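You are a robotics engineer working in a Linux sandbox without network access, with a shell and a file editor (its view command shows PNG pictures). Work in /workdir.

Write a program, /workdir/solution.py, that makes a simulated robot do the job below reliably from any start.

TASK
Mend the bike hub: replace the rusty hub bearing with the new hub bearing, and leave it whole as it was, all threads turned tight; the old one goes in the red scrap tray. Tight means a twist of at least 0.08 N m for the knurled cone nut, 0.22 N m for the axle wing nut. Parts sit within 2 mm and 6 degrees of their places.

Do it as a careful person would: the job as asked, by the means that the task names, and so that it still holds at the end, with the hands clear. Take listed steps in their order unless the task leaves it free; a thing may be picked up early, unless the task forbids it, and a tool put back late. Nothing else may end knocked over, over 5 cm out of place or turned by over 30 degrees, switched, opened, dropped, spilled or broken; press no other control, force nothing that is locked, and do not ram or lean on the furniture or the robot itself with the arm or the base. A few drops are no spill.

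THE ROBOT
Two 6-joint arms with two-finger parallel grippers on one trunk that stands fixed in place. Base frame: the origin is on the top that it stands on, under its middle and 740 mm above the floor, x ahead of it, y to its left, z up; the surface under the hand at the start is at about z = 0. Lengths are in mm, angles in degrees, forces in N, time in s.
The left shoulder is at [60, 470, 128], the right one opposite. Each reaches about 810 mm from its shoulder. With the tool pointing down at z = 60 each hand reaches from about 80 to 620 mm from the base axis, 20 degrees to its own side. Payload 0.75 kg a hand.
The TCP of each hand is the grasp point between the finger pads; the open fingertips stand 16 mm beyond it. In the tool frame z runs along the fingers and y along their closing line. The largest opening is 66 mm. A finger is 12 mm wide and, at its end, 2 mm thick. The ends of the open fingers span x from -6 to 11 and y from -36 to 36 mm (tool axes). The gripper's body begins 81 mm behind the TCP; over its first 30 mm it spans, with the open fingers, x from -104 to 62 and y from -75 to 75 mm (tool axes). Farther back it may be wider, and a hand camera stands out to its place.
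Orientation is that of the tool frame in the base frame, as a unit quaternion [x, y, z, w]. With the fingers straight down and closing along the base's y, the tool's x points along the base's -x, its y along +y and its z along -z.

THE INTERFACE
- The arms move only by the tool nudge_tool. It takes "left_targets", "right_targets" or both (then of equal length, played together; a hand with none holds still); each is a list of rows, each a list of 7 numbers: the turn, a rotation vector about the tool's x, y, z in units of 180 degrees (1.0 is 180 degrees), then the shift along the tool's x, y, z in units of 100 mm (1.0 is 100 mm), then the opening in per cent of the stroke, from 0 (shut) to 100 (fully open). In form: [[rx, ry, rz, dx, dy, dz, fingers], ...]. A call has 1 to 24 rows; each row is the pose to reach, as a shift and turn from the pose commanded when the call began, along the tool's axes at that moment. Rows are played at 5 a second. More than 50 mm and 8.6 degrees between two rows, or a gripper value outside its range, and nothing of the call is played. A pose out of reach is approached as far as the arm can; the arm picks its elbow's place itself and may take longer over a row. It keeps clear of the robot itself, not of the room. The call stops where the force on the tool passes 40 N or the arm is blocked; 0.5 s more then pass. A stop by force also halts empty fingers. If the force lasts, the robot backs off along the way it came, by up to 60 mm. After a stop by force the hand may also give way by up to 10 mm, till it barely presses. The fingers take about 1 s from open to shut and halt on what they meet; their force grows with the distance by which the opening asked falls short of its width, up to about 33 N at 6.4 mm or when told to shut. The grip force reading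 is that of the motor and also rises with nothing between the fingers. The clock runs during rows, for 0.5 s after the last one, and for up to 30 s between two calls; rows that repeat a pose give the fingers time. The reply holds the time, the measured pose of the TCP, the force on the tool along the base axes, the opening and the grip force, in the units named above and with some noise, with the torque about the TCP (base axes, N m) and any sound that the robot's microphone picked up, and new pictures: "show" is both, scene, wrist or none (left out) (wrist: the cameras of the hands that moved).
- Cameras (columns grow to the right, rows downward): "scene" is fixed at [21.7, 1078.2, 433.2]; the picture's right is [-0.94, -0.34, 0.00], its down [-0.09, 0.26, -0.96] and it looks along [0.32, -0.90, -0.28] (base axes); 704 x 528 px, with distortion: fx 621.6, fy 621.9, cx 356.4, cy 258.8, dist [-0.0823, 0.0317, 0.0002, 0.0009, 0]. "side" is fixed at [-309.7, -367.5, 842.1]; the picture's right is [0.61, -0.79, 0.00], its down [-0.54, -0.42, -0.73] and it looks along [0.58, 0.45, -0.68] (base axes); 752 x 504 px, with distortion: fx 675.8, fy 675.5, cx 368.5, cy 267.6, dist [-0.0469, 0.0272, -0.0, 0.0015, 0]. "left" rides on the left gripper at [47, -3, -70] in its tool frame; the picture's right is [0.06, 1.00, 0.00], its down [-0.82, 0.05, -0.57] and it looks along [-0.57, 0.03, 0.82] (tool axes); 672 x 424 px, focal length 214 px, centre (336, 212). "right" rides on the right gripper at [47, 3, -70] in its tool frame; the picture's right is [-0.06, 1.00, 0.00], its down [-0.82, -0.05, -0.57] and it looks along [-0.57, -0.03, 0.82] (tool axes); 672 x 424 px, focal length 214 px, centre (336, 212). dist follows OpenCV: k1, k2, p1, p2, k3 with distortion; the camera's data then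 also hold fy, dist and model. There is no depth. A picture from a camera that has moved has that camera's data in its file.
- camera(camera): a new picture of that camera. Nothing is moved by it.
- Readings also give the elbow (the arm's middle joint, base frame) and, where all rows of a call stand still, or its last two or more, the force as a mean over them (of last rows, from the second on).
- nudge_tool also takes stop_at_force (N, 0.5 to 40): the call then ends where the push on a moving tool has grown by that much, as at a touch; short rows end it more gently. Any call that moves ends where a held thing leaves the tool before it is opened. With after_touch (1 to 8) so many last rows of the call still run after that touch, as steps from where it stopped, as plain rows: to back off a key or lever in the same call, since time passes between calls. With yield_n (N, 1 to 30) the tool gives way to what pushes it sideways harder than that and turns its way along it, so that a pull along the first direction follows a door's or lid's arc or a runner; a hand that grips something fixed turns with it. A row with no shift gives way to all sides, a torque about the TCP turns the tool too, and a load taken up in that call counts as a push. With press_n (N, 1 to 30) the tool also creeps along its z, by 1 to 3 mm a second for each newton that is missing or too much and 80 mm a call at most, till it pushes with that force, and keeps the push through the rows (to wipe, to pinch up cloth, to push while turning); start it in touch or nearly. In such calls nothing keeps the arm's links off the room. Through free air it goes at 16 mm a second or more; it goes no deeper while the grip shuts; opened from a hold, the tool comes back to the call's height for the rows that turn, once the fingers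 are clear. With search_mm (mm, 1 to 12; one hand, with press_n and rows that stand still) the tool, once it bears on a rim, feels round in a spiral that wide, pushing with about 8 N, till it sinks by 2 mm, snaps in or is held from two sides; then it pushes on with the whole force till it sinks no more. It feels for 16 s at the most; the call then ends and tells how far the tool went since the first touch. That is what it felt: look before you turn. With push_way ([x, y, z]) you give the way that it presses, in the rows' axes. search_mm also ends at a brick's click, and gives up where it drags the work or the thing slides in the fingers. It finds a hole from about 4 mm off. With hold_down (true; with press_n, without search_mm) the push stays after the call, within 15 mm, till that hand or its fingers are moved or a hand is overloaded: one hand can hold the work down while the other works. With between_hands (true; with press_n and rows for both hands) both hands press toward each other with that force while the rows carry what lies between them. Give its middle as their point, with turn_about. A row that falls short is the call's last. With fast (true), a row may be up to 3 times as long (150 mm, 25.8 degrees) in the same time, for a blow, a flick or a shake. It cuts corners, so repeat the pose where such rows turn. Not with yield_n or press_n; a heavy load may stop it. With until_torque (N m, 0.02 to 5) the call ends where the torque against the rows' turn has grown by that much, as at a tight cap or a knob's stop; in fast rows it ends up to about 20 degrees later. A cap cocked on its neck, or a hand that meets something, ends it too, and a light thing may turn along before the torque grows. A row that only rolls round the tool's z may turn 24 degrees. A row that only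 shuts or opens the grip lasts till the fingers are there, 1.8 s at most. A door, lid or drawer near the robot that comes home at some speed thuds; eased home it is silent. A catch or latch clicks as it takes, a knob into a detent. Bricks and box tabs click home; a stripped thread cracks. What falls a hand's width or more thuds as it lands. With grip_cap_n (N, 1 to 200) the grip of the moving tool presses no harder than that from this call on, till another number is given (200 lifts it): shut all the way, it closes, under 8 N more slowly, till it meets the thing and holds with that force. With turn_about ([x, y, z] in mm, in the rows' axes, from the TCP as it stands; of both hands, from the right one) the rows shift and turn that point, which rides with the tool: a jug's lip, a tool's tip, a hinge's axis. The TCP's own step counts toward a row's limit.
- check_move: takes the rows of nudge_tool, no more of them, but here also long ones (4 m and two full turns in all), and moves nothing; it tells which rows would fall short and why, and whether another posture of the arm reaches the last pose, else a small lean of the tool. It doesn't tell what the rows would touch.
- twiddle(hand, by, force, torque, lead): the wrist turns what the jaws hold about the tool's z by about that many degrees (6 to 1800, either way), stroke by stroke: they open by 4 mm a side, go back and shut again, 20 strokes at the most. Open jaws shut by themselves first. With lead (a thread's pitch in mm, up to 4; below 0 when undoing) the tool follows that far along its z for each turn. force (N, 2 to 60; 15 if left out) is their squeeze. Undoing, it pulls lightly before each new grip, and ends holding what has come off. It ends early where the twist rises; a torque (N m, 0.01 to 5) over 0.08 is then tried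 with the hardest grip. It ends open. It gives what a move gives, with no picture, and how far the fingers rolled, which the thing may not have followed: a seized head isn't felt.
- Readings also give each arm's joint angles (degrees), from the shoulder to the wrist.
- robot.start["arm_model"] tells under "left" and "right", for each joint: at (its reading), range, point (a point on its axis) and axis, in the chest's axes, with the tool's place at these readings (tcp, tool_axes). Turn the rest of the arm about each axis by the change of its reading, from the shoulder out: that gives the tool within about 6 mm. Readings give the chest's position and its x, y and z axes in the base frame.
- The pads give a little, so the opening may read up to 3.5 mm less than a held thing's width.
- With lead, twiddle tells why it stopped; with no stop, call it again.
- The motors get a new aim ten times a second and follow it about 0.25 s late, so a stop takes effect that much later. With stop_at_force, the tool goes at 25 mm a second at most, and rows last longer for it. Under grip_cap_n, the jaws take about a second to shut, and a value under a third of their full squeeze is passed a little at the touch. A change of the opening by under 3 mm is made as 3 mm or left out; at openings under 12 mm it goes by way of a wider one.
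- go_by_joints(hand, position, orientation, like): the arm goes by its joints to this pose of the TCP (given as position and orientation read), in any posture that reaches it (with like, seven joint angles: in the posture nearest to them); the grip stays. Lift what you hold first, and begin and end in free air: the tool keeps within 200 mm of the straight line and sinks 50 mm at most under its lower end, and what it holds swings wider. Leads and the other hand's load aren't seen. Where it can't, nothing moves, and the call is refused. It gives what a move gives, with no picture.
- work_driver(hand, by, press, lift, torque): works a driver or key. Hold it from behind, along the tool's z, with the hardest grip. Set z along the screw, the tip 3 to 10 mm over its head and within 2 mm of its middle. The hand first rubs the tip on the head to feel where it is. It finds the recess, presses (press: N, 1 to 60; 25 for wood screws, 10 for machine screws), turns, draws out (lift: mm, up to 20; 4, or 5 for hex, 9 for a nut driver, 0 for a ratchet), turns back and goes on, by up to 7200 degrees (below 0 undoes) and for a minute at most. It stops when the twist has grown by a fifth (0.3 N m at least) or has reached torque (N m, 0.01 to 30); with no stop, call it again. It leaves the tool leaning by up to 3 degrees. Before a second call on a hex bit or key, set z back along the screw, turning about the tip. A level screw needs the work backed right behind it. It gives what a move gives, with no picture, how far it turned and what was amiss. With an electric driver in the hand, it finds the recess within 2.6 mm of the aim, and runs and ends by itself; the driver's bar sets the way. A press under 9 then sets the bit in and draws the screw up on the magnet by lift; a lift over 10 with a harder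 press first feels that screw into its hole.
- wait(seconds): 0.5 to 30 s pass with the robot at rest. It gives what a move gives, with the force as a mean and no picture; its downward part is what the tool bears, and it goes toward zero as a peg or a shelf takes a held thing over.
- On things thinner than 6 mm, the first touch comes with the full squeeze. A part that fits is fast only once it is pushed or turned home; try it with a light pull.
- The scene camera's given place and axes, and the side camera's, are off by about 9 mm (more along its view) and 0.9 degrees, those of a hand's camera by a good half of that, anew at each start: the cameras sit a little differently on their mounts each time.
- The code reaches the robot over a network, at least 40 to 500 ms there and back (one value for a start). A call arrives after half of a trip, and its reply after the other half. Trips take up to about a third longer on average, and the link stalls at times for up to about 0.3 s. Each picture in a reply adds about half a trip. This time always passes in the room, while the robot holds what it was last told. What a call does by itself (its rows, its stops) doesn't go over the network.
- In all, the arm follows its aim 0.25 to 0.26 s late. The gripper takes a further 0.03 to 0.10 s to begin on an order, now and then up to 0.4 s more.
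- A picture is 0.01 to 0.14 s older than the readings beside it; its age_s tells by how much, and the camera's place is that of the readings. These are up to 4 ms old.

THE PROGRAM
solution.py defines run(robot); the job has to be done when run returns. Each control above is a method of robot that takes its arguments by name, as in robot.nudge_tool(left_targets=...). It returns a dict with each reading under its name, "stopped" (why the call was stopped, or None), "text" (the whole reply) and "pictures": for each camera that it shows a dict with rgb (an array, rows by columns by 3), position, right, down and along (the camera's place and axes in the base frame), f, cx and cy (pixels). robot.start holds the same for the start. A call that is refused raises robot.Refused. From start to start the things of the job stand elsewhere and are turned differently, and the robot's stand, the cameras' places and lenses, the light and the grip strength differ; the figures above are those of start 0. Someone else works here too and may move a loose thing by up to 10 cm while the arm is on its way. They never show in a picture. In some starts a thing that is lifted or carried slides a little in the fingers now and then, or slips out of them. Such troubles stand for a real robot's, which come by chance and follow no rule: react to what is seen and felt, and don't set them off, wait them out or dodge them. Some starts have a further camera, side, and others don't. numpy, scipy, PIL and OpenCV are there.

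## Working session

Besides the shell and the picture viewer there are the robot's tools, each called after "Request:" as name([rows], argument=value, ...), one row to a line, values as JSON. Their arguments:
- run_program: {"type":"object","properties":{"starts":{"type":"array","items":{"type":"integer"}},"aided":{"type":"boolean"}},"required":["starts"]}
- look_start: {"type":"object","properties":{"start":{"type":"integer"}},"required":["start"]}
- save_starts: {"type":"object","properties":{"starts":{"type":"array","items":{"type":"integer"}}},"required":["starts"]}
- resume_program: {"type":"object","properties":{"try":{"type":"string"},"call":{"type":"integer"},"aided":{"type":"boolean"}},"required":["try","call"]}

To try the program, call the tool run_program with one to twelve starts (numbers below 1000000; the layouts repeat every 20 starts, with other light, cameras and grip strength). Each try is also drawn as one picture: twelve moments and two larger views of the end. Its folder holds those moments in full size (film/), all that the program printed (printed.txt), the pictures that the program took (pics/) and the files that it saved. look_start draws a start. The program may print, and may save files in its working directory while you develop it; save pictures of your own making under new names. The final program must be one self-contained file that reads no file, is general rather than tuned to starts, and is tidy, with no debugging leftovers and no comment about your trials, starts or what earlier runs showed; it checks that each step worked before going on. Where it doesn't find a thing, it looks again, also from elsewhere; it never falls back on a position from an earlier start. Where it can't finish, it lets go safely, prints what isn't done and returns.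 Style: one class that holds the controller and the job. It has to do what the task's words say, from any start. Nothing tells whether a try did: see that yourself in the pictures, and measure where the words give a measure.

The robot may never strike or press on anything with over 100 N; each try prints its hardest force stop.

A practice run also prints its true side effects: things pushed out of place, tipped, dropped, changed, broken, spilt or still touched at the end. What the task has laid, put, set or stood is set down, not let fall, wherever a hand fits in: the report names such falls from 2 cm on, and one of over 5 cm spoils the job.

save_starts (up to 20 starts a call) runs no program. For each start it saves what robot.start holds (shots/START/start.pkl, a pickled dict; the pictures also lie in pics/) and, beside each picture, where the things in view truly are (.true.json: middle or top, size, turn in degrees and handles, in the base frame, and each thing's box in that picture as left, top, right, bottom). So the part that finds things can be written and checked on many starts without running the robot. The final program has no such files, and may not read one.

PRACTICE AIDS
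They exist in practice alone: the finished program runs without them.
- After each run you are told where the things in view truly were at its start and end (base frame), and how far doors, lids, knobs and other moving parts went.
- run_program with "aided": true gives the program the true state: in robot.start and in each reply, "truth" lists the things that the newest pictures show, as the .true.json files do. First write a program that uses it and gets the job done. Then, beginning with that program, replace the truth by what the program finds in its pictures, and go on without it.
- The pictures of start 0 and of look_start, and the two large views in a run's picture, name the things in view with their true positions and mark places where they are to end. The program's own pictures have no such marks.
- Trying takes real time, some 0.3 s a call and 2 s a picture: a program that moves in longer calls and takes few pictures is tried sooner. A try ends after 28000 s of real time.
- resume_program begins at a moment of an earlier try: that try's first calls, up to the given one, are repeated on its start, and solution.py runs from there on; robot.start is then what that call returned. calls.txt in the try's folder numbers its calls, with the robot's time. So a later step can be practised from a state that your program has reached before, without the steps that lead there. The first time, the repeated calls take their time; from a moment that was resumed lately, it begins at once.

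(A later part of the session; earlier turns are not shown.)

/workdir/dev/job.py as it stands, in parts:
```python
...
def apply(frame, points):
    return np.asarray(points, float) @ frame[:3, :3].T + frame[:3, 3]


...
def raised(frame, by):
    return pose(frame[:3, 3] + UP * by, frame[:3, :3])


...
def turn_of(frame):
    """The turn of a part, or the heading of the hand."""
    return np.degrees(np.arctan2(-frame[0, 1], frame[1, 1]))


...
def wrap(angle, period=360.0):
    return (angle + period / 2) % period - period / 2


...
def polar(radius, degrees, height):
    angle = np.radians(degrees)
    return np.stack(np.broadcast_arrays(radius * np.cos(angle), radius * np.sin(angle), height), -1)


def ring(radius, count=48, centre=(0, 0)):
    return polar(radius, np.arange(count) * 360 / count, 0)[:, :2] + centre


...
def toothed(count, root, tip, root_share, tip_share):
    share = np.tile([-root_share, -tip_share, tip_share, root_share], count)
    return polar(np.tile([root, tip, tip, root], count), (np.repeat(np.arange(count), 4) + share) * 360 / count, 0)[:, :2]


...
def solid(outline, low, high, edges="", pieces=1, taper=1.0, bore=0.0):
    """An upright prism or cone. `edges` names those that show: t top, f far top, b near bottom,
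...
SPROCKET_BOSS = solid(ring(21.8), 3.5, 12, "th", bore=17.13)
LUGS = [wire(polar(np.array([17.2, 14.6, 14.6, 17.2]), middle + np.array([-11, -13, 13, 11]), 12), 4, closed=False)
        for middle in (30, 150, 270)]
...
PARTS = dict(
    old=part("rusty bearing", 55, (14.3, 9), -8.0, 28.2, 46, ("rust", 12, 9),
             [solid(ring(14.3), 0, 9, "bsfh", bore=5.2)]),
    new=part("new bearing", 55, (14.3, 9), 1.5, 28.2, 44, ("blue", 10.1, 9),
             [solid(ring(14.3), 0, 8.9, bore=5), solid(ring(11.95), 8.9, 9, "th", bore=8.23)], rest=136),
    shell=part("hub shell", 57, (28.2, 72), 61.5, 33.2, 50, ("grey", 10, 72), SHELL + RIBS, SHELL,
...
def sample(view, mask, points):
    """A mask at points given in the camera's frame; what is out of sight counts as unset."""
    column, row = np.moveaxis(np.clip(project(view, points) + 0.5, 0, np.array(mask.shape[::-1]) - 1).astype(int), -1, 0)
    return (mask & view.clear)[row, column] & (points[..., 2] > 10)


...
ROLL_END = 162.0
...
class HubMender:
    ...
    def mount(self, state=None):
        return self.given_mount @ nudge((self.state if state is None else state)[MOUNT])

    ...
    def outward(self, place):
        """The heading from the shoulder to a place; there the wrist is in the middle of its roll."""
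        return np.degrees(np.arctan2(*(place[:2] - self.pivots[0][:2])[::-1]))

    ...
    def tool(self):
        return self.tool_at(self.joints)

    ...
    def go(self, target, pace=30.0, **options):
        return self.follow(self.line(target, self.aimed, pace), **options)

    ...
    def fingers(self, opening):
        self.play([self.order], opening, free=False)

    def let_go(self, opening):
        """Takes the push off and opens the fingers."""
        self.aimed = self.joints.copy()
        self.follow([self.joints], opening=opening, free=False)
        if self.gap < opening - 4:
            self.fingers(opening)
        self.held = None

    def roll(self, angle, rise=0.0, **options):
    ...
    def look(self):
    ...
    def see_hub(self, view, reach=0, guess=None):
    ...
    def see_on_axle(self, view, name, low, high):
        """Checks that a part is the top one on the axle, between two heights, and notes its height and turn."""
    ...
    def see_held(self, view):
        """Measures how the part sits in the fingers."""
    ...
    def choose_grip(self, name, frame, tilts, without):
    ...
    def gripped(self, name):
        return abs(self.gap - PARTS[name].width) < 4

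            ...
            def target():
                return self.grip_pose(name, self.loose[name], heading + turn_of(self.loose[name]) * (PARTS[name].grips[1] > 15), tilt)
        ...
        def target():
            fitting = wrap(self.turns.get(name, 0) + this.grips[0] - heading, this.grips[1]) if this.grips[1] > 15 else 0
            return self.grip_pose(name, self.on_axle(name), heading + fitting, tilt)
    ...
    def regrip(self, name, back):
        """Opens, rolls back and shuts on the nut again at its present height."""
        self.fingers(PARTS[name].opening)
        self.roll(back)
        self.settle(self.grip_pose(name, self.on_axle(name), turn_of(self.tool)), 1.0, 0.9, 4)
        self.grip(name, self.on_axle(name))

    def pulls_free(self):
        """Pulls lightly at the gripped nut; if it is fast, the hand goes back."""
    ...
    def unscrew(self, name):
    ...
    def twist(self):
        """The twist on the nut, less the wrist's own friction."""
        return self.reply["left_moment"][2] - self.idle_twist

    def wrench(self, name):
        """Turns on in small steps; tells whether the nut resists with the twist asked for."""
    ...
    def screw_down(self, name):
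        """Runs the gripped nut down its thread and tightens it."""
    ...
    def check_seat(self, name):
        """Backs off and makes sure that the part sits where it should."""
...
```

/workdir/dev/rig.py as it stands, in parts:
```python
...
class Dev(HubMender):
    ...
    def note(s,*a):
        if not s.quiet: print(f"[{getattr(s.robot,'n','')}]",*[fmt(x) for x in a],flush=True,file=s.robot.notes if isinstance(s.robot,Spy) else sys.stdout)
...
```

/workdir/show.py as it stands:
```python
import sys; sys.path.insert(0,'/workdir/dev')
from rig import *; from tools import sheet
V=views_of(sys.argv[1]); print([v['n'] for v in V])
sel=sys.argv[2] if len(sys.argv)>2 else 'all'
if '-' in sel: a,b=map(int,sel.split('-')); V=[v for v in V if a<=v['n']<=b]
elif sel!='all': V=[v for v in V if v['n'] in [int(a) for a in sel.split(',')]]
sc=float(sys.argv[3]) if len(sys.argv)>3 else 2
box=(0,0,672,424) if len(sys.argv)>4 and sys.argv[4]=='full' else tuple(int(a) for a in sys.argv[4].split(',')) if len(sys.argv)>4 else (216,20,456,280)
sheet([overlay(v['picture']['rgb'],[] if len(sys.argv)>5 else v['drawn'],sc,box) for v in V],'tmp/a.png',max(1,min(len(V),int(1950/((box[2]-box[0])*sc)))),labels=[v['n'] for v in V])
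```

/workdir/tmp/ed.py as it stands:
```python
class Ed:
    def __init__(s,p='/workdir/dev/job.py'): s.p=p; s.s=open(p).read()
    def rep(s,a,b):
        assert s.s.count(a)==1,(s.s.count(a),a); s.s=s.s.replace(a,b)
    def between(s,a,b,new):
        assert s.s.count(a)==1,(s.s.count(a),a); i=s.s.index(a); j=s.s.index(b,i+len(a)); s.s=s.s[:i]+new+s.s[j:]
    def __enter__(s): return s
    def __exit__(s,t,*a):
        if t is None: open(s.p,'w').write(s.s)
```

```bash
cd /workdir; cat runs/031_start0/notes.txt | cut -c1-160 | grep -v "^ \|Trace\|calibrate\|held "
```

```text
[281] MARK install sprocket 281 t 482.20 wall 0 cpu 0
[281] grip sprocket -59.25 0.00 27.16
[283] match sprocket [202.64 263.09   2.42] 0.81 [ 0.06 -0.22 -1.04 -0.01 -0.03  0.06] 0.90 1.00
[286] match sprocket [203.09 263.16   1.83] 0.88 [ 0.45  0.06 -0.59 -0.06 -0.1   0.08] 0.88 1.00
[297] aimed [-0.07 -0.01] 133.51 0.41
[298] feel [-0.17  0.03] 129.83 [1.2, -2.1, 5.0] 41.80 0
[299] feel [-0.26 -0.2 ] 127.06 [0.5, -1.3, 5.7] 41.80 0
[300] feel [-0.04  0.19] 123.44 [-0.1, -1.0, 4.5] 41.80 0
[301] lower 113 [ 0.52 -0.68] 117.03 [2.9, -3.1, 15.4] 41.80
[304] match sprocket [252.38 100.54 117.67] 1.27 [ 0.33 -0.29 -1.33  0.18  0.02 -0.31] 0.86 1.00
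[304] seat sprocket 117.67
[304] MARK install cone 304 t 515.50 wall 32 cpu 2
[304] grip cone -135.03 15.00 18.74
[306] match cone [363.08 101.66   0.09] -60.03 [ 0.23 -0.2   0.03 -0.06 -0.04  0.  ] 0.86 0.00
[308] match cone [363.51 100.95   0.08] -0.00 [ 2.09 -0.11  0.08  0.    0.03 -0.  ] 0.76 1.00
[308] spot [356.41  99.06   0.  ] 2.00 0.76
[308] match cone [363.7  100.99   0.03] -0.00 [-5.72 -1.07  0.03  0.    0.01 -0.  ] 0.76 1.00
[308] spot [374.41 105.06   0.  ] 1.42 0.76
[308] match cone [363.62 111.49  -0.01] 0.00 [-0.79 -0.56 -0.01  0.02 -0.    0.  ] 0.38 0.71
[308] spot [359.41 117.06   0.  ] 1.33 0.38
[308] grip cone -135.00 15.00 20.38
[310] match cone [363.34 101.67   0.18] 0.00 [-0.17 -0.08  0.1  -0.05  0.03  0.  ] 0.85 0.00
[312] match cone [363.34 100.41   0.08] 0.00 [ 0.7   0.53  0.08 -0.    0.03 -0.  ] 0.77 1.00
[312] spot [357.64  96.88   0.  ] 2.00 0.77
[312] match cone [361.36 110.73  -0.02] 0.00 [-1.28  0.85 -0.02  0.   -0.    0.  ] 0.41 0.79
[312] spot [360.64 114.88   0.  ] 1.42 0.41
[312] match cone [363.51 100.48   0.04] -0.00 [-7.13 -2.4   0.04  0.01  0.   -0.  ] 0.77 1.00
[312] spot [375.64 102.88   0.  ] 1.42 0.77
[312] grip cone -135.00 15.00 20.62
[314] match cone [363.22 101.51   0.09] 0.00 [-0.11  0.3   0.02 -0.06  0.04 -0.  ] 0.88 0.00
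[316] match cone [363.33 100.65   0.09] 0.00 [ 1.63 -0.24  0.09 -0.    0.02 -0.  ] 0.77 1.00
[316] spot [356.7   96.89   0.  ] 2.00 0.77
[316] match cone [359.67 110.2   -0.04] -0.00 [-1.02  0.3  -0.04  0.01  0.    0.  ] 0.32 0.92
[316] spot [365.7  114.89   0.  ] 1.50 0.32
[316] match cone [363.51 100.68   0.05] -0.00 [-6.19 -1.22  0.05 -0.   -0.   -0.  ] 0.77 1.00
[316] spot [374.7   96.89   0.  ] 1.42 0.77
[316] grip cone -135.00 15.00 20.47
[318] match cone [363.13 101.53   0.08] 0.00 [-0.2   0.09 -0.01 -0.06  0.05 -0.  ] 0.83 0.00
[320] match cone [363.15 100.9    0.09] 0.00 [ 0.45  0.36  0.09 -0.    0.01 -0.  ] 0.79 1.00
[320] spot [357.7   98.54   0.  ] 2.00 0.79
[320] match cone [371.78 106.29  -0.01] 0.00 [ 1.08  0.75 -0.01 -0.01  0.01  0.  ] 0.41 0.67
[320] spot [375.7  104.54   0.  ] 1.42 0.41
[320] match cone [361.2  111.18  -0.02] 0.00 [-0.5  -0.36 -0.02  0.01 -0.    0.  ] 0.37 0.83
[320] spot [360.7  116.54   0.  ] 1.33 0.37
[320] TROUBLE cone the cone nut could not be approached
[324] match cone [251.76 100.39 137.28] 76.55 [-0.47  0.2   0.28  0.04  0.03 -0.  ] 0.27 0.00
[326] match cone [252.61 101.19 134.12] 76.55 [-0.27 -0.92  0.12  0.05  0.01  0.  ] 0.36 0.00
[328] match cone [362.7  100.35   0.09] 0.00 [ 0.81  0.34  0.09 -0.01  0.03 -0.  ] 0.78 1.00
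[328] spot [356.9   97.02   0.  ] 2.00 0.78
[328] match cone [358.62 109.63  -0.05] -0.00 [-0.28 -0.39 -0.05  0.02  0.    0.  ] 0.33 0.92
[328] spot [353.9  115.02   0.  ] 1.33 0.33
[328] match cone [362.84 100.44   0.08] -0.00 [-4.06 -3.58  0.08  0.    0.01 -0.  ] 0.77 1.00
[328] spot [371.9  109.02   0.  ] 1.33 0.77
[328] MARK install cone 328 t 575.90 wall 72 cpu 4
[328] grip cone -135.00 15.00 20.27
[330] match cone [362.51 101.4    0.33] 0.00 [-0.19  0.25  0.24 -0.07  0.04  0.  ] 0.87 0.00
[332] match cone [362.78 100.56   0.09] 0.00 [ 0.74  0.62  0.09 -0.    0.03 -0.  ] 0.78 1.00
[332] spot [357.04  97.94   0.  ] 2.00 0.78
[332] match cone [362.96 100.65   0.06] -0.00 [-7.08 -3.29  0.06  0.01  0.01 -0.  ] 0.78 1.00
[332] spot [375.04 103.94   0.  ] 1.42 0.78
[332] match cone [361.48 110.97  -0.03] -0.00 [-1.56  0.03 -0.03  0.01  0.   -0.  ] 0.41 0.79
[332] spot [360.04 115.94   0.  ] 1.33 0.41
[332] grip cone -135.00 15.00 20.18
[334] match cone [362.47 101.41   0.15] 0.00 [ 0.49  0.05  0.06 -0.06  0.05  0.  ] 0.83 0.00
[336] match cone [362.81 100.2    0.09] 0.00 [ 1.15  0.04  0.09 -0.    0.02 -0.  ] 0.76 1.00
[336] spot [356.67  95.16   0.  ] 2.00 0.76
[336] match cone [357.94 108.86  -0.04] 0.00 [-0.73  0.7  -0.04  0.01 -0.01  0.  ] 0.34 0.96
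[336] spot [359.67 113.16   0.  ] 1.50 0.34
[336] match cone [363.   100.3    0.06] 0.00 [-6.67 -3.87  0.06  0.01 -0.01 -0.  ] 0.76 1.00
[336] spot [374.67 101.16   0.  ] 1.33 0.76
[336] grip cone -135.00 15.00 20.44
[338] match cone [362.6  101.3    0.33] 0.00 [ 0.58  0.29  0.24 -0.05  0.05  0.  ] 0.85 0.00
[340] match cone [362.55  99.99   0.08] 0.00 [ 1.58  0.14  0.08 -0.01  0.02 -0.  ] 0.77 1.00
[340] spot [356.97  95.86   0.  ] 2.00 0.77
[340] match cone [359.44 109.83  -0.04] -0.00 [-0.53  0.97 -0.04  0.    0.    0.  ] 0.39 0.83
[340] spot [356.97 113.86   0.  ] 1.50 0.39
[340] match cone [362.77 100.04   0.05] 0.00 [-7.2  -3.81  0.05  0.01 -0.   -0.  ] 0.77 1.00
[340] spot [374.97 104.86   0.  ] 1.42 0.77
[340] grip cone -135.00 15.00 20.40
[342] match cone [362.37 101.22   0.2 ] 0.00 [ 0.63  0.43  0.12 -0.07  0.06 -0.  ] 0.86 0.00
[344] match cone [362.57 100.31   0.07] 0.00 [ 1.8  -0.3   0.07 -0.    0.04 -0.  ] 0.76 1.00
[344] spot [356.76  95.61   0.  ] 2.00 0.76
[344] match cone [357.65 109.    -0.05] 0.00 [-2.12  0.39 -0.05  0.   -0.02  0.  ] 0.30 0.92
[344] spot [356.76 113.61   0.  ] 1.50 0.30
[344] match cone [362.98 100.51   0.02] -0.00 [-6.79 -4.1   0.02  0.01  0.02 -0.  ] 0.76 1.00
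[344] spot [374.76 101.61   0.  ] 1.33 0.76
[344] TROUBLE cone the cone nut could not be approached
[348] match cone [252.59  99.5  134.08] 76.55 [ 0.02 -0.28 -0.92  0.02  0.02 -0.  ] 0.32 0.00
[350] match cone [252.19 101.26 134.3 ] 76.55 [-0.09 -0.94  0.3   0.06 -0.    0.  ] 0.37 0.00
[352] match cone [361.8  100.07   0.09] -0.00 [ 1.87 -1.01  0.09  0.    0.03 -0.  ] 0.80 1.00
[352] spot [356.93  98.08   0.  ] 2.00 0.80
[352] match cone [363.08 110.59  -0.02] 0.00 [-0.85 -0.48 -0.02  0.01 -0.    0.  ] 0.39 0.71
[352] spot [359.93 116.08   0.  ] 1.33 0.39
[352] match cone [370.19 105.62  -0.01] 0.00 [ 0.26  0.55 -0.01 -0.01  0.03  0.  ] 0.44 0.62
[352] spot [374.93 101.08   0.  ] 1.33 0.44
[352] MARK install cone 352 t 635.80 wall 111 cpu 5
[352] grip cone -135.00 15.00 19.93
[354] match cone [362.05 100.99   0.22] 0.00 [ 0.25  0.13  0.12 -0.06  0.06  0.  ] 0.84 0.00
[356] match cone [362.13 100.05   0.08] 0.00 [ 1.61 -0.31  0.08 -0.01  0.02 -0.  ] 0.77 1.00
[356] spot [355.53  97.36   0.  ] 2.00 0.77
[356] match cone [362.31 100.11   0.04] -0.00 [-6.21 -2.25  0.04 -0.   -0.   -0.  ] 0.76 1.00
[356] spot [373.53  97.36   0.  ] 1.42 0.76
[356] match cone [357.13 108.95  -0.02] 0.00 [-0.4  -1.41 -0.02  0.02 -0.01  0.  ] 0.38 0.96
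[356] spot [352.53 115.36   0.  ] 1.33 0.38
[356] grip cone -135.00 15.00 20.15
[358] match cone [361.88 100.92   0.3 ] 0.00 [-0.25  0.07  0.22 -0.05  0.04  0.  ] 0.87 0.00
[360] match cone [362.13  99.78   0.08] 0.00 [ 2.22 -0.76  0.08 -0.02  0.03 -0.  ] 0.75 1.00
[360] spot [354.91  98.54   0.  ] 2.00 0.75
[360] match cone [362.31  99.79   0.04] 0.00 [-5.6  -0.75  0.04 -0.02  0.   -0.  ] 0.75 1.00
[360] spot [372.91 104.54   0.  ] 1.50 0.75
[360] grip cone -135.00 15.00 20.28
[362] match cone [361.97 100.98   0.19] 0.00 [ 0.64  0.4   0.1  -0.05  0.04  0.  ] 0.85 0.00
[364] match cone [362.01 100.18   0.08] 0.00 [ 0.75  0.66  0.08 -0.    0.02 -0.  ] 0.79 1.00
[364] spot [356.26  96.52   0.  ] 2.00 0.79
[364] match cone [358.3  109.69  -0.04] -0.00 [-0.97  0.17 -0.04  0.02  0.    0.  ] 0.30 0.92
[364] spot [359.26 114.52   0.  ] 1.33 0.30
[364] match cone [369.83 106.53  -0.01] 0.00 [ 0.57  1.01 -0.01 -0.01  0.01 -0.  ] 0.39 0.62
[364] spot [374.26 102.52   0.  ] 1.33 0.39
[364] grip cone -135.00 15.00 20.01
[366] match cone [362.03 100.79   0.26] 0.00 [ 0.01 -0.2   0.18 -0.06  0.06  0.  ] 0.84 0.00
[368] match cone [362.05 100.31   0.08] 0.00 [ 0.25  0.66  0.08 -0.    0.02 -0.  ] 0.77 1.00
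[368] spot [356.8   97.65   0.  ] 2.00 0.77
[368] match cone [360.68 110.64  -0.03] -0.00 [-1.12 -0.01 -0.03  0.01  0.    0.  ] 0.38 0.79
[368] spot [359.8  115.65   0.  ] 1.33 0.38
[368] TROUBLE cone the cone nut could not be approached
[372] match cone [252.7   98.78 132.46] 76.55 [-0.44 -1.04  2.46  0.02 -0.03 -0.  ] 0.33 0.00
[374] match cone [252.69 101.04 133.07] 76.55 [ 0.04 -0.89  0.07  0.05  0.    0.  ] 0.43 0.00
[376] match cone [361.94 100.06   0.11] -0.00 [ 2.57 -0.5   0.11  0.01  0.04 -0.  ] 0.79 1.00
[376] spot [354.36 100.55   0.  ] 2.00 0.79
[376] match cone [362.12 100.07   0.06] -0.00 [-5.24 -0.48  0.06  0.01  0.01 -0.  ] 0.78 1.00
[376] spot [372.36  97.55   0.  ] 1.42 0.78
[376] MARK install cone 376 t 695.80 wall 151 cpu 7
[376] grip cone -135.00 15.00 20.03
[378] match cone [361.37 100.73   0.2 ] 0.00 [ 0.23 -0.13  0.09 -0.05  0.05  0.  ] 0.86 0.00
[380] match cone [361.53  99.84   0.09] 0.00 [ 2.77 -0.36  0.09 -0.    0.03 -0.  ] 0.77 1.00
[380] spot [353.76 102.2    0.  ] 2.00 0.77
[380] match cone [361.72  99.85   0.04] 0.00 [-5.05 -0.35  0.04 -0.    0.01 -0.  ] 0.78 1.00
[380] spot [371.76 105.2    0.  ] 1.50 0.78
[380] grip cone -135.00 15.00 19.86
[382] match cone [361.48 100.5   -0.  ] 0.00 [-0.06 -0.15 -0.09 -0.07  0.04  0.  ] 0.82 0.00
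[384] match cone [361.22  99.81   0.09] 0.00 [ 1.39  0.31  0.09 -0.01  0.03 -0.  ] 0.77 1.00
[384] spot [354.83  96.5    0.  ] 2.00 0.77
[384] match cone [361.4   99.89   0.06] 0.00 [-6.43 -2.61  0.06 -0.    0.01 -0.  ] 0.77 1.00
[384] spot [372.83 102.5    0.  ] 1.42 0.77
[384] match cone [359.25 110.    -0.01] 0.00 [ 0.42  0.5  -0.01  0.01 -0.    0.  ] 0.42 0.88
[384] spot [357.83 114.5    0.  ] 1.33 0.42
[384] grip cone -135.00 15.00 19.67
[386] match cone [361.45 100.77   0.14] 0.00 [ 0.23  0.16  0.05 -0.06  0.05 -0.  ] 0.86 0.00
[388] match cone [361.6  100.12   0.08] -0.00 [ 1.    0.23  0.08  0.    0.02 -0.  ] 0.77 1.00
[388] spot [355.59  94.89   0.  ] 2.00 0.77
[388] match cone [356.34 108.04  -0.04] 0.00 [-1.25  0.16 -0.04  0.01 -0.02  0.  ] 0.41 0.96
[388] spot [355.59 112.89   0.  ] 1.50 0.41
[388] match cone [369.8  105.77   0.  ] 0.00 [ 1.21  0.88  0.   -0.01  0.02  0.  ] 0.36 0.62
[388] spot [373.59 103.89   0.  ] 1.42 0.36
[388] grip cone -135.00 15.00 19.76
[390] match cone [361.33 100.7    0.02] 0.00 [ 0.53  0.58 -0.05 -0.06  0.04  0.  ] 0.84 0.00
[392] match cone [361.62  99.74   0.1 ] 0.00 [ 2.55  0.16  0.1  -0.    0.02 -0.  ] 0.75 1.00
[392] spot [354.07 100.58   0.  ] 2.00 0.75
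[392] match cone [361.82  99.77   0.05] 0.00 [-5.26 -0.81  0.05 -0.    0.   -0.  ] 0.74 1.00
[392] spot [372.07  97.58   0.  ] 1.50 0.74
[392] TROUBLE cone the cone nut could not be approached
[396] match cone [249.9  100.34 136.43] 76.55 [-0.38  0.69 -0.57 -0.05 -0.01 -0.  ] 0.29 0.00
[398] match cone [252.3  100.76 133.21] 76.55 [-0.16 -0.89  0.21  0.04  0.01  0.  ] 0.40 0.00
[400] match cone [361.53  99.5    0.08] 0.00 [ 1.18  0.91  0.08 -0.    0.02 -0.  ] 0.78 1.00
[400] spot [355.35  95.59   0.  ] 2.00 0.78
[400] match cone [358.77 109.43  -0.02] -0.00 [-0.58  0.84 -0.02  0.01  0.01  0.  ] 0.36 0.79
[400] spot [358.35 113.59   0.  ] 1.42 0.36
[400] match cone [361.73  99.58   0.05] 0.00 [-6.62 -2.01  0.05  0.01 -0.   -0.  ] 0.77 1.00
[400] spot [373.35 101.59   0.  ] 1.33 0.77
[400] MARK install cone 400 t 756.70 wall 192 cpu 9
[400] grip cone -30.00 0.00 15.11
[402] match cone [360.53 100.34   0.56] -0.00 [-0.2   0.03  0.48  0.02  0.03 -0.  ] 0.95 1.00
[404] match cone [360.72 100.32   0.16] -0.00 [ 0.19 -0.02 -0.4   0.01  0.05  0.  ] 0.96 1.00
[414] aimed [ 0.04 -0.04] 169.63 0.23
[415] feel [-0.65 -0.22] 165.60 [7.1, -13.9, 2.3] 28.80 0
[416] feel [ 0.46 -0.53] 163.13 [2.0, -3.1, 7.8] 28.80 0
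[417] feel [-0.54 -0.28] 159.02 [8.7, -14.6, 3.0] 28.80 0
[421] aimed [0.13 1.03] 139.72 2.11
[422] feel [ 0.01 -0.21] 138.20 [3.6, -7.5, 2.0] 28.40 0
[423] feel [-0.35 -0.73] 135.79 [-1.6, 4.1, 2.4] 28.40 0
[424] feel [-0.54 -0.39] 135.00 [-0.5, 0.0, 8.7] 28.40 0
[425] feel [-0.46 -0.39] 134.91 [1.7, -0.2, 10.7] 28.40 0
[426] started [  0.51   0.26 133.72] -161.40 -0.03 [-3.8, 7.5, 5.5] None
[427] pull 5.14 [-1.4, 5.0, -18.5] 28.40
[428] pull 8.55 [-2.9, 5.8, -22.6] 28.40
[436] screw 133.22 [  0.31   0.9  153.56] -161.70 -0.01 [-0.5, 2.3, 3.2] 28.40 True
[441] screw 132.33 [  0.74   0.38 153.41] -161.40 0.01 [-0.4, 1.6, 0.1] 29.20 True
[448] screw 131.44 [  0.94   0.03 151.26] -161.40 0.04 [-0.3, 2.2, 4.5] 28.40 True
[455] screw 130.56 [ -0.54   1.28 151.53] -161.70 0.01 [0.1, 0.7, 9.1] 28.40 True
[460] screw 129.67 [ -0.18   0.81 150.91] -161.70 0.05 [-3.8, 7.5, 0.3] 29.00 True
[465] screw 129 [  8.38   5.96 149.86] -87.50 -0.12 [2.2, 1.6, 0.0] 25.20 False
[466] wrench -88.70 -1.30 0.05 [  8.69   5.86 149.81] 25.20
[467] wrench -90.50 -2.00 0.12 [  9.29   5.68 149.89] 24.80
[468] wrench -93.00 -2.00 0.12 [ 10.16   5.59 149.88] 24.40
[469] wrench -94.90 -2.60 0.26 [ 10.33   5.51 149.88] 24.40
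[470] wrench -97.30 -2.70 0.27 [ 10.39   4.93 149.87] 24.40
[473] match cone [251.17 100.45 131.38] 165.08 [ 0.63  0.57 -1.62 -0.04 -0.04 -0.  ] 0.87 0.50
[473] seat cone 131.38
[473] MARK install spacer 473 t 879.70 wall 295 cpu 11
[473] grip spacer -90.04 0.00 35.41
[475] match spacer [169.61   4.55   0.19] -30.04 [-0.68  0.42  0.43  0.02 -0.01 -0.  ] 1.00 1.00
[478] match spacer [169.83   4.71   0.22] -30.04 [-0.7   0.25  0.03  0.02 -0.02 -0.  ] 0.98 1.00
[490] aimed [-0.38  0.47] 166.02 1.03
[491] feel [ 0.15 -0.12] 165.22 [7.2, -12.1, 5.5] 20.40 0
[492] feel [0.17 0.04] 164.77 [0.4, 0.9, 10.8] 20.40 0
[493] feel [-1.09  0.36] 162.24 [1.7, -2.3, 5.4] 20.40 1
[494] feel [-0.44  0.39] 158.89 [0.4, -1.5, 6.3] 20.40 1
[495] lower 140 [-0.24  0.01] 145.24 [0.5, -1.9, 17.1] 20.40
[498] match spacer [250.76  99.97 145.12] 0.00 [-0.95  0.86  1.12  0.01 -0.01 -0.  ] 0.88 1.00
[498] seat spacer 145.12
[498] MARK install wing 498 t 914.60 wall 326 cpu 11
[498] grip wing -29.73 0.00 23.03
[500] match wing [311.8  230.09   1.82] 150.22 [-0.76 -0.31 -0.77  0.01 -0.09 -0.05] 0.89 1.00
[503] match wing [312.27 230.09   1.3 ] 149.90 [-0.42 -0.24 -0.52  0.01 -0.07 -0.32] 0.88 1.00
[516] aimed [ 0.08 -0.16] 168.32 1.21
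[517] feel [-0.19 -0.31] 164.93 [-5.6, 8.9, 3.8] 15.20 0
[518] feel [-0.23 -0.28] 165.05 [3.1, -10.4, 8.7] 15.20 0
[519] feel [-0.17 -0.27] 164.85 [-5.6, 8.2, 10.8] 15.20 0
[520] started [  0.02  -0.08 163.8 ] -161.30 0.02 [-2.5, 1.1, 14.7] None
[521] pull 10.25 [0.2, 0.7, -0.7] 0.00
[522] pull 11.44 [-6.0, 11.6, -6.0] 0.00
[522] TROUBLE wing the thread of the wing nut did not take
[526] match wing [250.09 101.29 162.3 ] -44.98 [-0.15 -0.29 -0.2  -0.02  0.02  1.75] 0.94 1.00
[526] MARK install wing 526 t 961.40 wall 365 cpu 13
[528] match wing [250.17 100.89 162.66] -43.59 [0.56 0.27 0.36 0.01 0.08 1.39] 0.87 1.00
[534] screw 161.68 [ -0.38   0.5  180.07] -160.10 0.04 [2.1, -7.7, 1.2] 15.60 True
[539] screw 161.06 [ -0.16   0.44 180.98] -161.00 0.03 [2.8, -5.0, 0.5] 15.20 True
[547] screw 160.43 [ -0.91   1.   179.12] -160.90 0.05 [4.0, -6.9, 0.2] 15.60 True
[555] screw 159.81 [ -0.25   0.37 179.08] -161.40 0.05 [5.1, -7.5, 3.6] 15.20 True
[560] screw 159.19 [ -0.5    0.77 177.71] -161.20 0.07 [-7.4, 15.9, 0.6] 15.60 True
[567] screw 158.57 [ -0.16   0.29 178.35] -161.50 0.03 [2.9, -5.6, 8.3] 15.20 True
[575] screw 157.94 [ -0.17   0.1  176.56] -161.40 0.08 [-0.4, 0.3, 3.7] 15.40 True
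[583] screw 157.32 [ -0.11   0.1  176.14] -161.30 0.05 [-3.7, 7.1, -0.8] 15.40 True
[589] screw 156.70 [  0.42  -0.42 175.44] -161.60 0.02 [0.5, -0.2, 0.4] 15.60 True
[596] screw 156.08 [ -1.05   1.12 175.24] -161.30 0.08 [-3.6, 7.3, 0.0] 15.40 True
[601] screw 156 [  0.22   0.05 175.53] -35.90 -0.20 [0.5, 1.2, 0.0] 15.20 False
[602] wrench -36.30 -2.10 0.01 [  0.22   0.05 175.62] 15.20
[603] wrench -38.40 -2.50 0.15 [  0.25   0.02 175.76] 15.20
[604] wrench -39.90 -3.50 0.21 [  0.11   0.01 175.73] 15.20
[605] wrench -42.40 -3.50 0.27 [  0.08   0.13 175.84] 15.20
[606] wrench -44.50 -3.90 0.27 [  0.07   0.12 175.85] 15.20
[607] wrench -47.20 -3.70 0.31 [  0.07   0.12 175.85] 15.20
[608] wrench -49.60 -3.80 0.28 [  0.08   0.32 175.87] 15.20
[609] wrench -51.80 -4.10 0.29 [  0.22   0.23 175.94] 15.20
[610] wrench -54.70 -3.70 0.33 [  0.22   0.41 175.97] 15.20
[611] wrench -57.10 -3.80 0.32 [  0.28   0.48 175.97] 15.20
[612] wrench -59.40 -4.00 0.29 [  0.6    0.84 175.88] 15.60
[613] wrench -62.50 -3.40 0.28 [  0.87   1.16 175.89] 15.60
[614] wrench -64.80 -3.60 0.24 [  1.09   1.35 175.9 ] 15.60
[615] wrench -68.10 -2.80 0.18 [  1.28   1.64 175.99] 15.80
[616] wrench -71.20 -2.20 0.03 [  1.77   1.92 176.  ] 15.60
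[617] wrench -72.40 -3.50 0.26 [  2.74   2.7  176.29] 14.80
[618] wrench -74.30 -4.10 0.34 [  2.86   2.57 176.27] 14.80
[619] wrench -77.00 -3.90 0.32 [  2.94   2.48 176.28] 14.80
[620] wrench -79.20 -4.20 0.35 [  3.06   2.34 176.26] 14.80
[621] wrench -81.80 -4.10 0.41 [  3.2    2.37 176.35] 14.60
[622] wrench -83.80 -4.60 0.39 [  3.28   2.29 176.27] 14.60
[623] wrench -86.20 -4.70 0.42 [  3.12   2.45 176.18] 14.60
[624] wrench -88.70 -4.70 0.47 [  3.25   2.27 176.24] 14.60
[625] wrench -91.00 -4.90 0.44 [  3.33   2.19 176.16] 14.60
[628] match wing [250.21 100.49 157.08] -129.85 [-0.06 -0.11 -0.92 -0.01  0.06 -1.27] 0.91 1.00
[628] seat wing 157.08
```

```bash
cd /workdir; python3 show.py 031_start0 306,308,404,473,498,526,528,628 2
```

```text
[283, 286, 290, 292, 296, 304, 306, 308, 310, 312, 314, 316, 318, 320, 324, 326, 328, 330, 332, 334, 336, 338, 340, 342, 344, 348, 350, 352, 354, 356, 358, 360, 362, 364, 366, 368, 372, 374, 376, 378, 380, 382, 384, 386, 388, 390, 392, 396, 398, 400, 402, 404, 408, 411, 414, 419, 473, 475, 478, 482, 484, 488, 498, 500, 503, 507, 510, 514, 526, 528, 531, 628]
```

View /workdir/tmp/a.png

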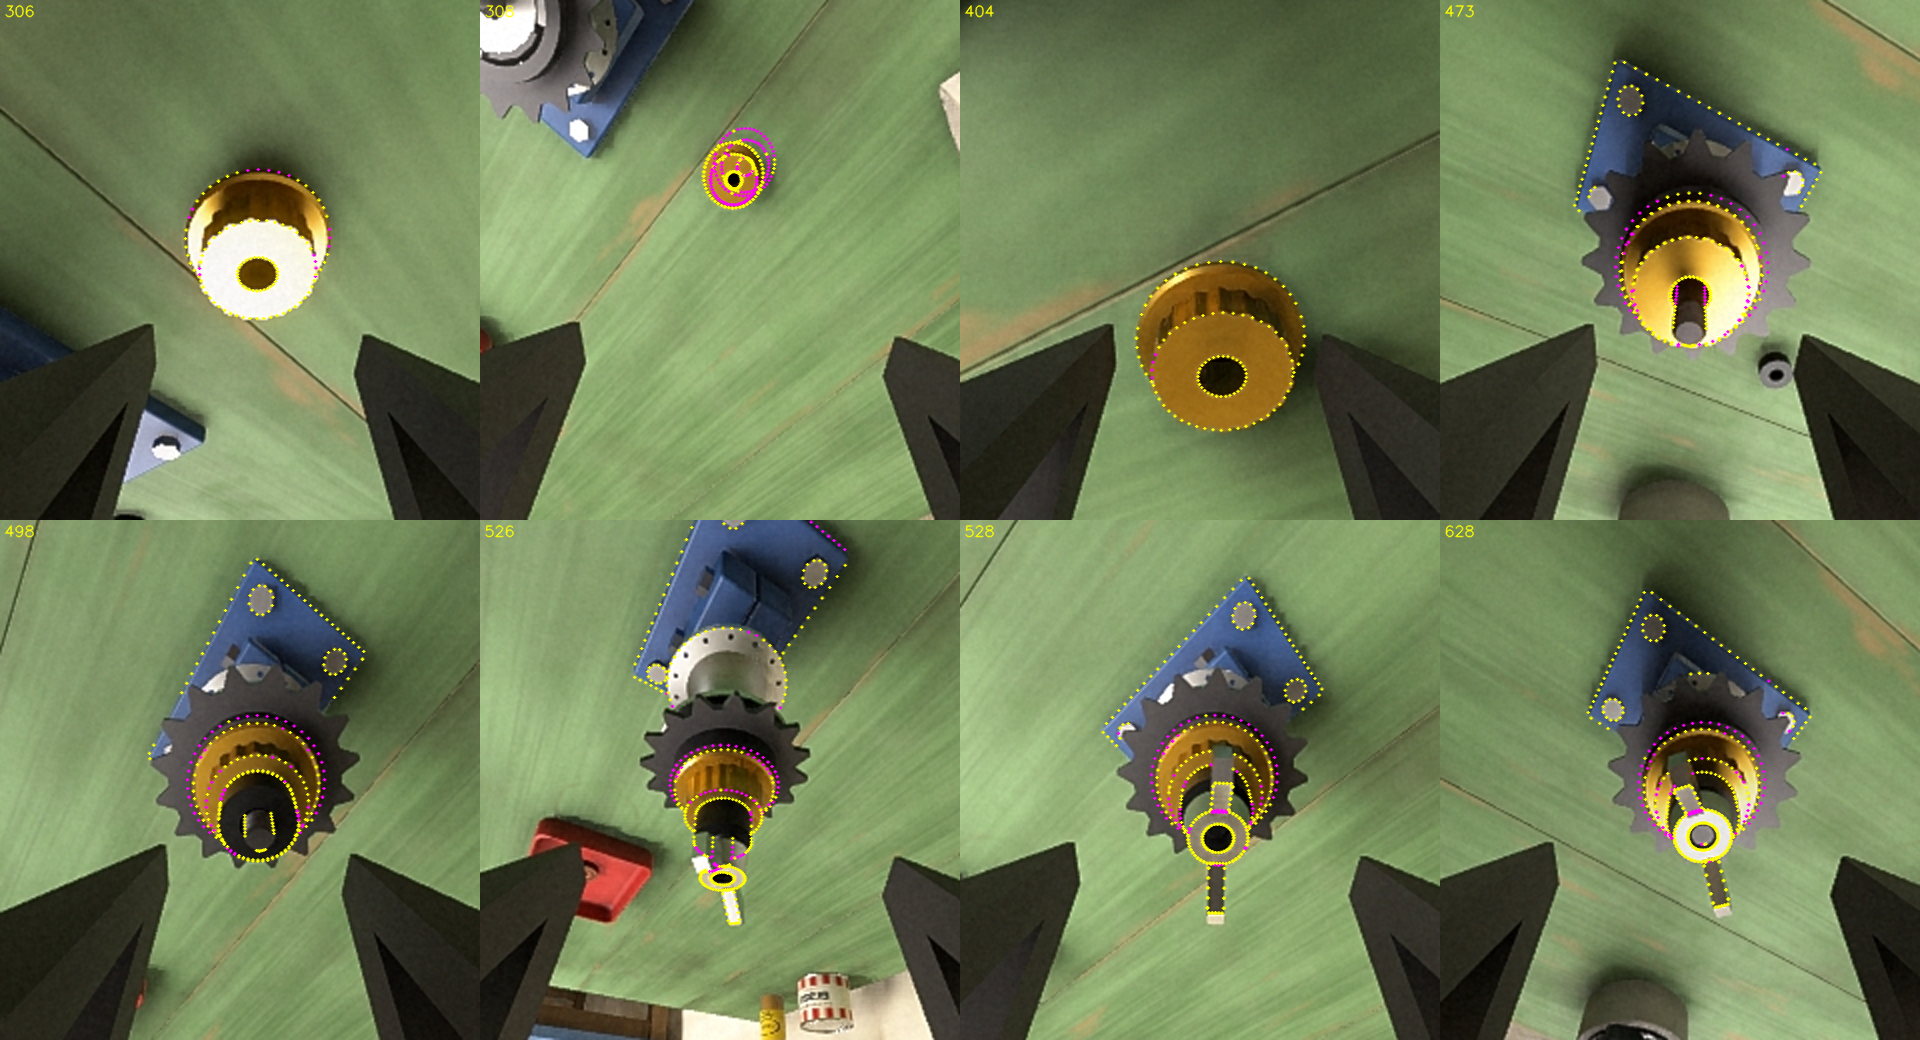

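```bash
cd /workdir; python3 - <<'E'
import sys; sys.path.insert(0,'/workdir/tmp')
from ed import Ed
with Ed() as e:
    e.rep('''    return dict(table=table, grey=''','''    glare = ~table & (rgb.max(2) > min(230, 1.6 * np.median(rgb[..., 1][green]) if green.any() else 255))
    return dict(table=table, glare=glare, grey=''')
    e.rep("return sample(view, view.colours[colour], points).sum() / max(","return sample(view, view.colours[colour] | view.colours[\"glare\"], points).sum() / max(")
    e.rep('''        painted = sample(view, view.colours[colour], apply(camera, places[:, None] + polar(radius, angles, height))).mean(1)
''','''        mask = view.colours[colour] | view.colours["glare"] * (colour != "blue")
        painted = sample(view, mask, apply(camera, places[:, None] + polar(radius, angles, height))).mean(1)
''')
    e.rep('''SPROCKET_BOSS = solid(ring(21.8), 3.5, 12, "th", bore=17.13)
''','''SPROCKET = [solid(toothed(16, 29.06, 34.45, 0.34, 0.05), 0, 3.5, "fb", 2, bore=17.13),
            solid(ring(21.8), 3.5, 12, "th", bore=17.13)]
''')
    e.rep('''                  [solid(toothed(16, 29.06, 34.45, 0.34, 0.05), 0, 3.5, "fb", 2, bore=17.13), SPROCKET_BOSS] + LUGS,
                  [solid(ring(34.5), 0, 3.5, bore=17.13), SPROCKET_BOSS],
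''','''                  SPROCKET + LUGS, [solid(ring(34.5), 0, 3.5, bore=17.13), solid(ring(21.8), 3.5, 12, bore=17.13)],
''')
    e.rep("entry=164,","entry=163.6,")
    e.rep('''    def roll(self, angle, rise=0.0, **options):
        count = int(np.ceil(abs(angle) / 22.5))
''','''    def roll(self, angle, rise=0.0, pace=22.5, **options):
        count = max(int(np.ceil(abs(angle) / pace)), 1)
''')
    e.between('    def pulls_free(self','    def unscrew(','''    def pulls_free(self, name):
        """Pulls lightly at the gripped nut and tells whether it comes along; if not, the hand goes back."""
        start, height = self.tool, self.held_height
        self.aimed = self.joints.copy()
        for by in (3, 6, 9):
            self.go(raised(start, by), 1.5, free=False)
            self.note("pull", by, self.tool[2, 3] - start[2, 3], self.reply["left_wrist_force"], self.gap)
            if not self.gripped(name) or self.tool[2, 3] < start[2, 3] + by - 3.8:
                break
        else:
            if self.see_held(self.look(), name) and self.held_height > height + 4.5:
                return True
        if self.gripped(name):
            self.go(start, 3, free=False)
        return False

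''')
    e.rep("and self.pulls_free():","and self.pulls_free(name):")
    e.rep("if self.pulls_free() or not self.gripped(name):","if self.pulls_free(name):")
    e.rep("or self.pulls_free():","or self.pulls_free(name):")
    e.rep('''    def see_held(self, view):
        """Measures how the part sits in the fingers."""
        name, camera = self.held, self.mount()
''','''    def see_held(self, view, name):
        """Measures how the part sits in the fingers."""
        camera = self.mount()
''')
    e.rep("if not self.see_held(view):","if not self.see_held(view, self.held):")
    e.between('    def screw_down(self','    def check_seat(','''    def screw_down(self, name):
        """Runs the gripped nut down its thread, slowly over the last turn, and tightens it."""
        this, idle = PARTS[name], []
        for _ in range(int(14 * 360 / this.stroke)):
            start = self.joints[5]
            angle = min(this.stroke, start + ROLL_END)
            near = self.stack[name] - this.pitch * angle / 360 < this.seat + 0.5 * this.pitch
            ran = self.roll(-angle, -this.pitch * angle / 360, 4 if near else 22.5, until_torque=0.1 if near else 0.25)
            self.stack[name] = max(self.stack[name] + this.pitch * (self.joints[5] - start) / 360, this.seat)
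            self.note("screw", self.stack[name], self.tool[:3, 3] - [*self.axle, 0], self.joints[5], self.reply["left_moment"][2], self.reply["left_wrist_force"], self.gap, ran)
            if ran and not near:
                idle.append(self.reply["left_moment"][2])
                self.idle_twist = np.clip(np.median(idle), 0.03, 0.15)
            centred = np.linalg.norm(self.tool[:2, 3] - self.axle) < 4
            if centred and (not ran or self.twist() > 0.12) and self.wrench(name):
                self.let_go(this.opening)
                return
            self.regrip(name, (ROLL_END - self.joints[5]) // this.grips[1] * this.grips[1] if self.joints[5] < -60 else 0)
        raise RuntimeError(f"the {this.label} does not get tight")

''')
    e.rep('''        view = self.look()
        height = self.see_on_axle(view, name, rest - 2, rest + 14)
''','''        view = self.look()
        self.see_hub(view)
        height = self.see_on_axle(view, name, rest - 2, rest + 14)
''')
    e.rep('''        self.stack[name] = rest
        self.see_hub(view)
''','''        self.stack[name] = rest
''')
    e.rep('''        blocked, tries = False, 0
''','''        blocked, tries = False, self.failures
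''')
    e.rep("            if tries > patience:","            if tries > self.failures + patience:")
    e.rep("0.02 * abs(wrap(turn_of(target) - self.outward(target[:3, 3])))","(0.02 + 0.04 * bool(self.failures)) * abs(wrap(turn_of(target) - self.outward(target[:3, 3]) - 100 * self.failures))")
    e.rep('''        for tries_left in range(6, -1, -1):
            try:
                if tries_left < 6 and name:''','''        for self.failures in range(8):
            try:
                if self.failures and name:''')
    e.rep("                if not tries_left:","                if self.failures == 7:")
    e.rep("        self.idle_twist = 0.05\n","        self.idle_twist, self.failures = 0.05, 0\n")
    e.rep('''        for _ in range(4):
            heading, tilt = self.choose_grip(name, self.loose''','''        for _ in range(2):
            heading, tilt = self.choose_grip(name, self.loose''')
    e.rep('''            self.regrip(name, (ROLL_END - self.joints[5]) // this.grips[1] * this.grips[1] if self.joints[5] < -60 else 0)
''','''            back = (ROLL_END + 3 - self.joints[5]) // this.grips[1] * this.grips[1]
            self.regrip(name, min(back, this.stroke))
''')
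E
grep -n "def regrip" -A8 dev/job.py
```

```text
1131:    def regrip(self, name, back):
1132-        """Opens, rolls back and shuts on the nut again at its present height."""
1133-        self.fingers(PARTS[name].opening)
1134-        self.roll(back)
1135-        self.settle(self.grip_pose(name, self.on_axle(name), turn_of(self.tool)), 1.0, 0.9, 4)
1136-        self.grip(name, self.on_axle(name))
1137-
1138-    def pulls_free(self, name):
1139-        """Pulls lightly at the gripped nut and tells whether it comes along; if not, the hand goes back."""
```

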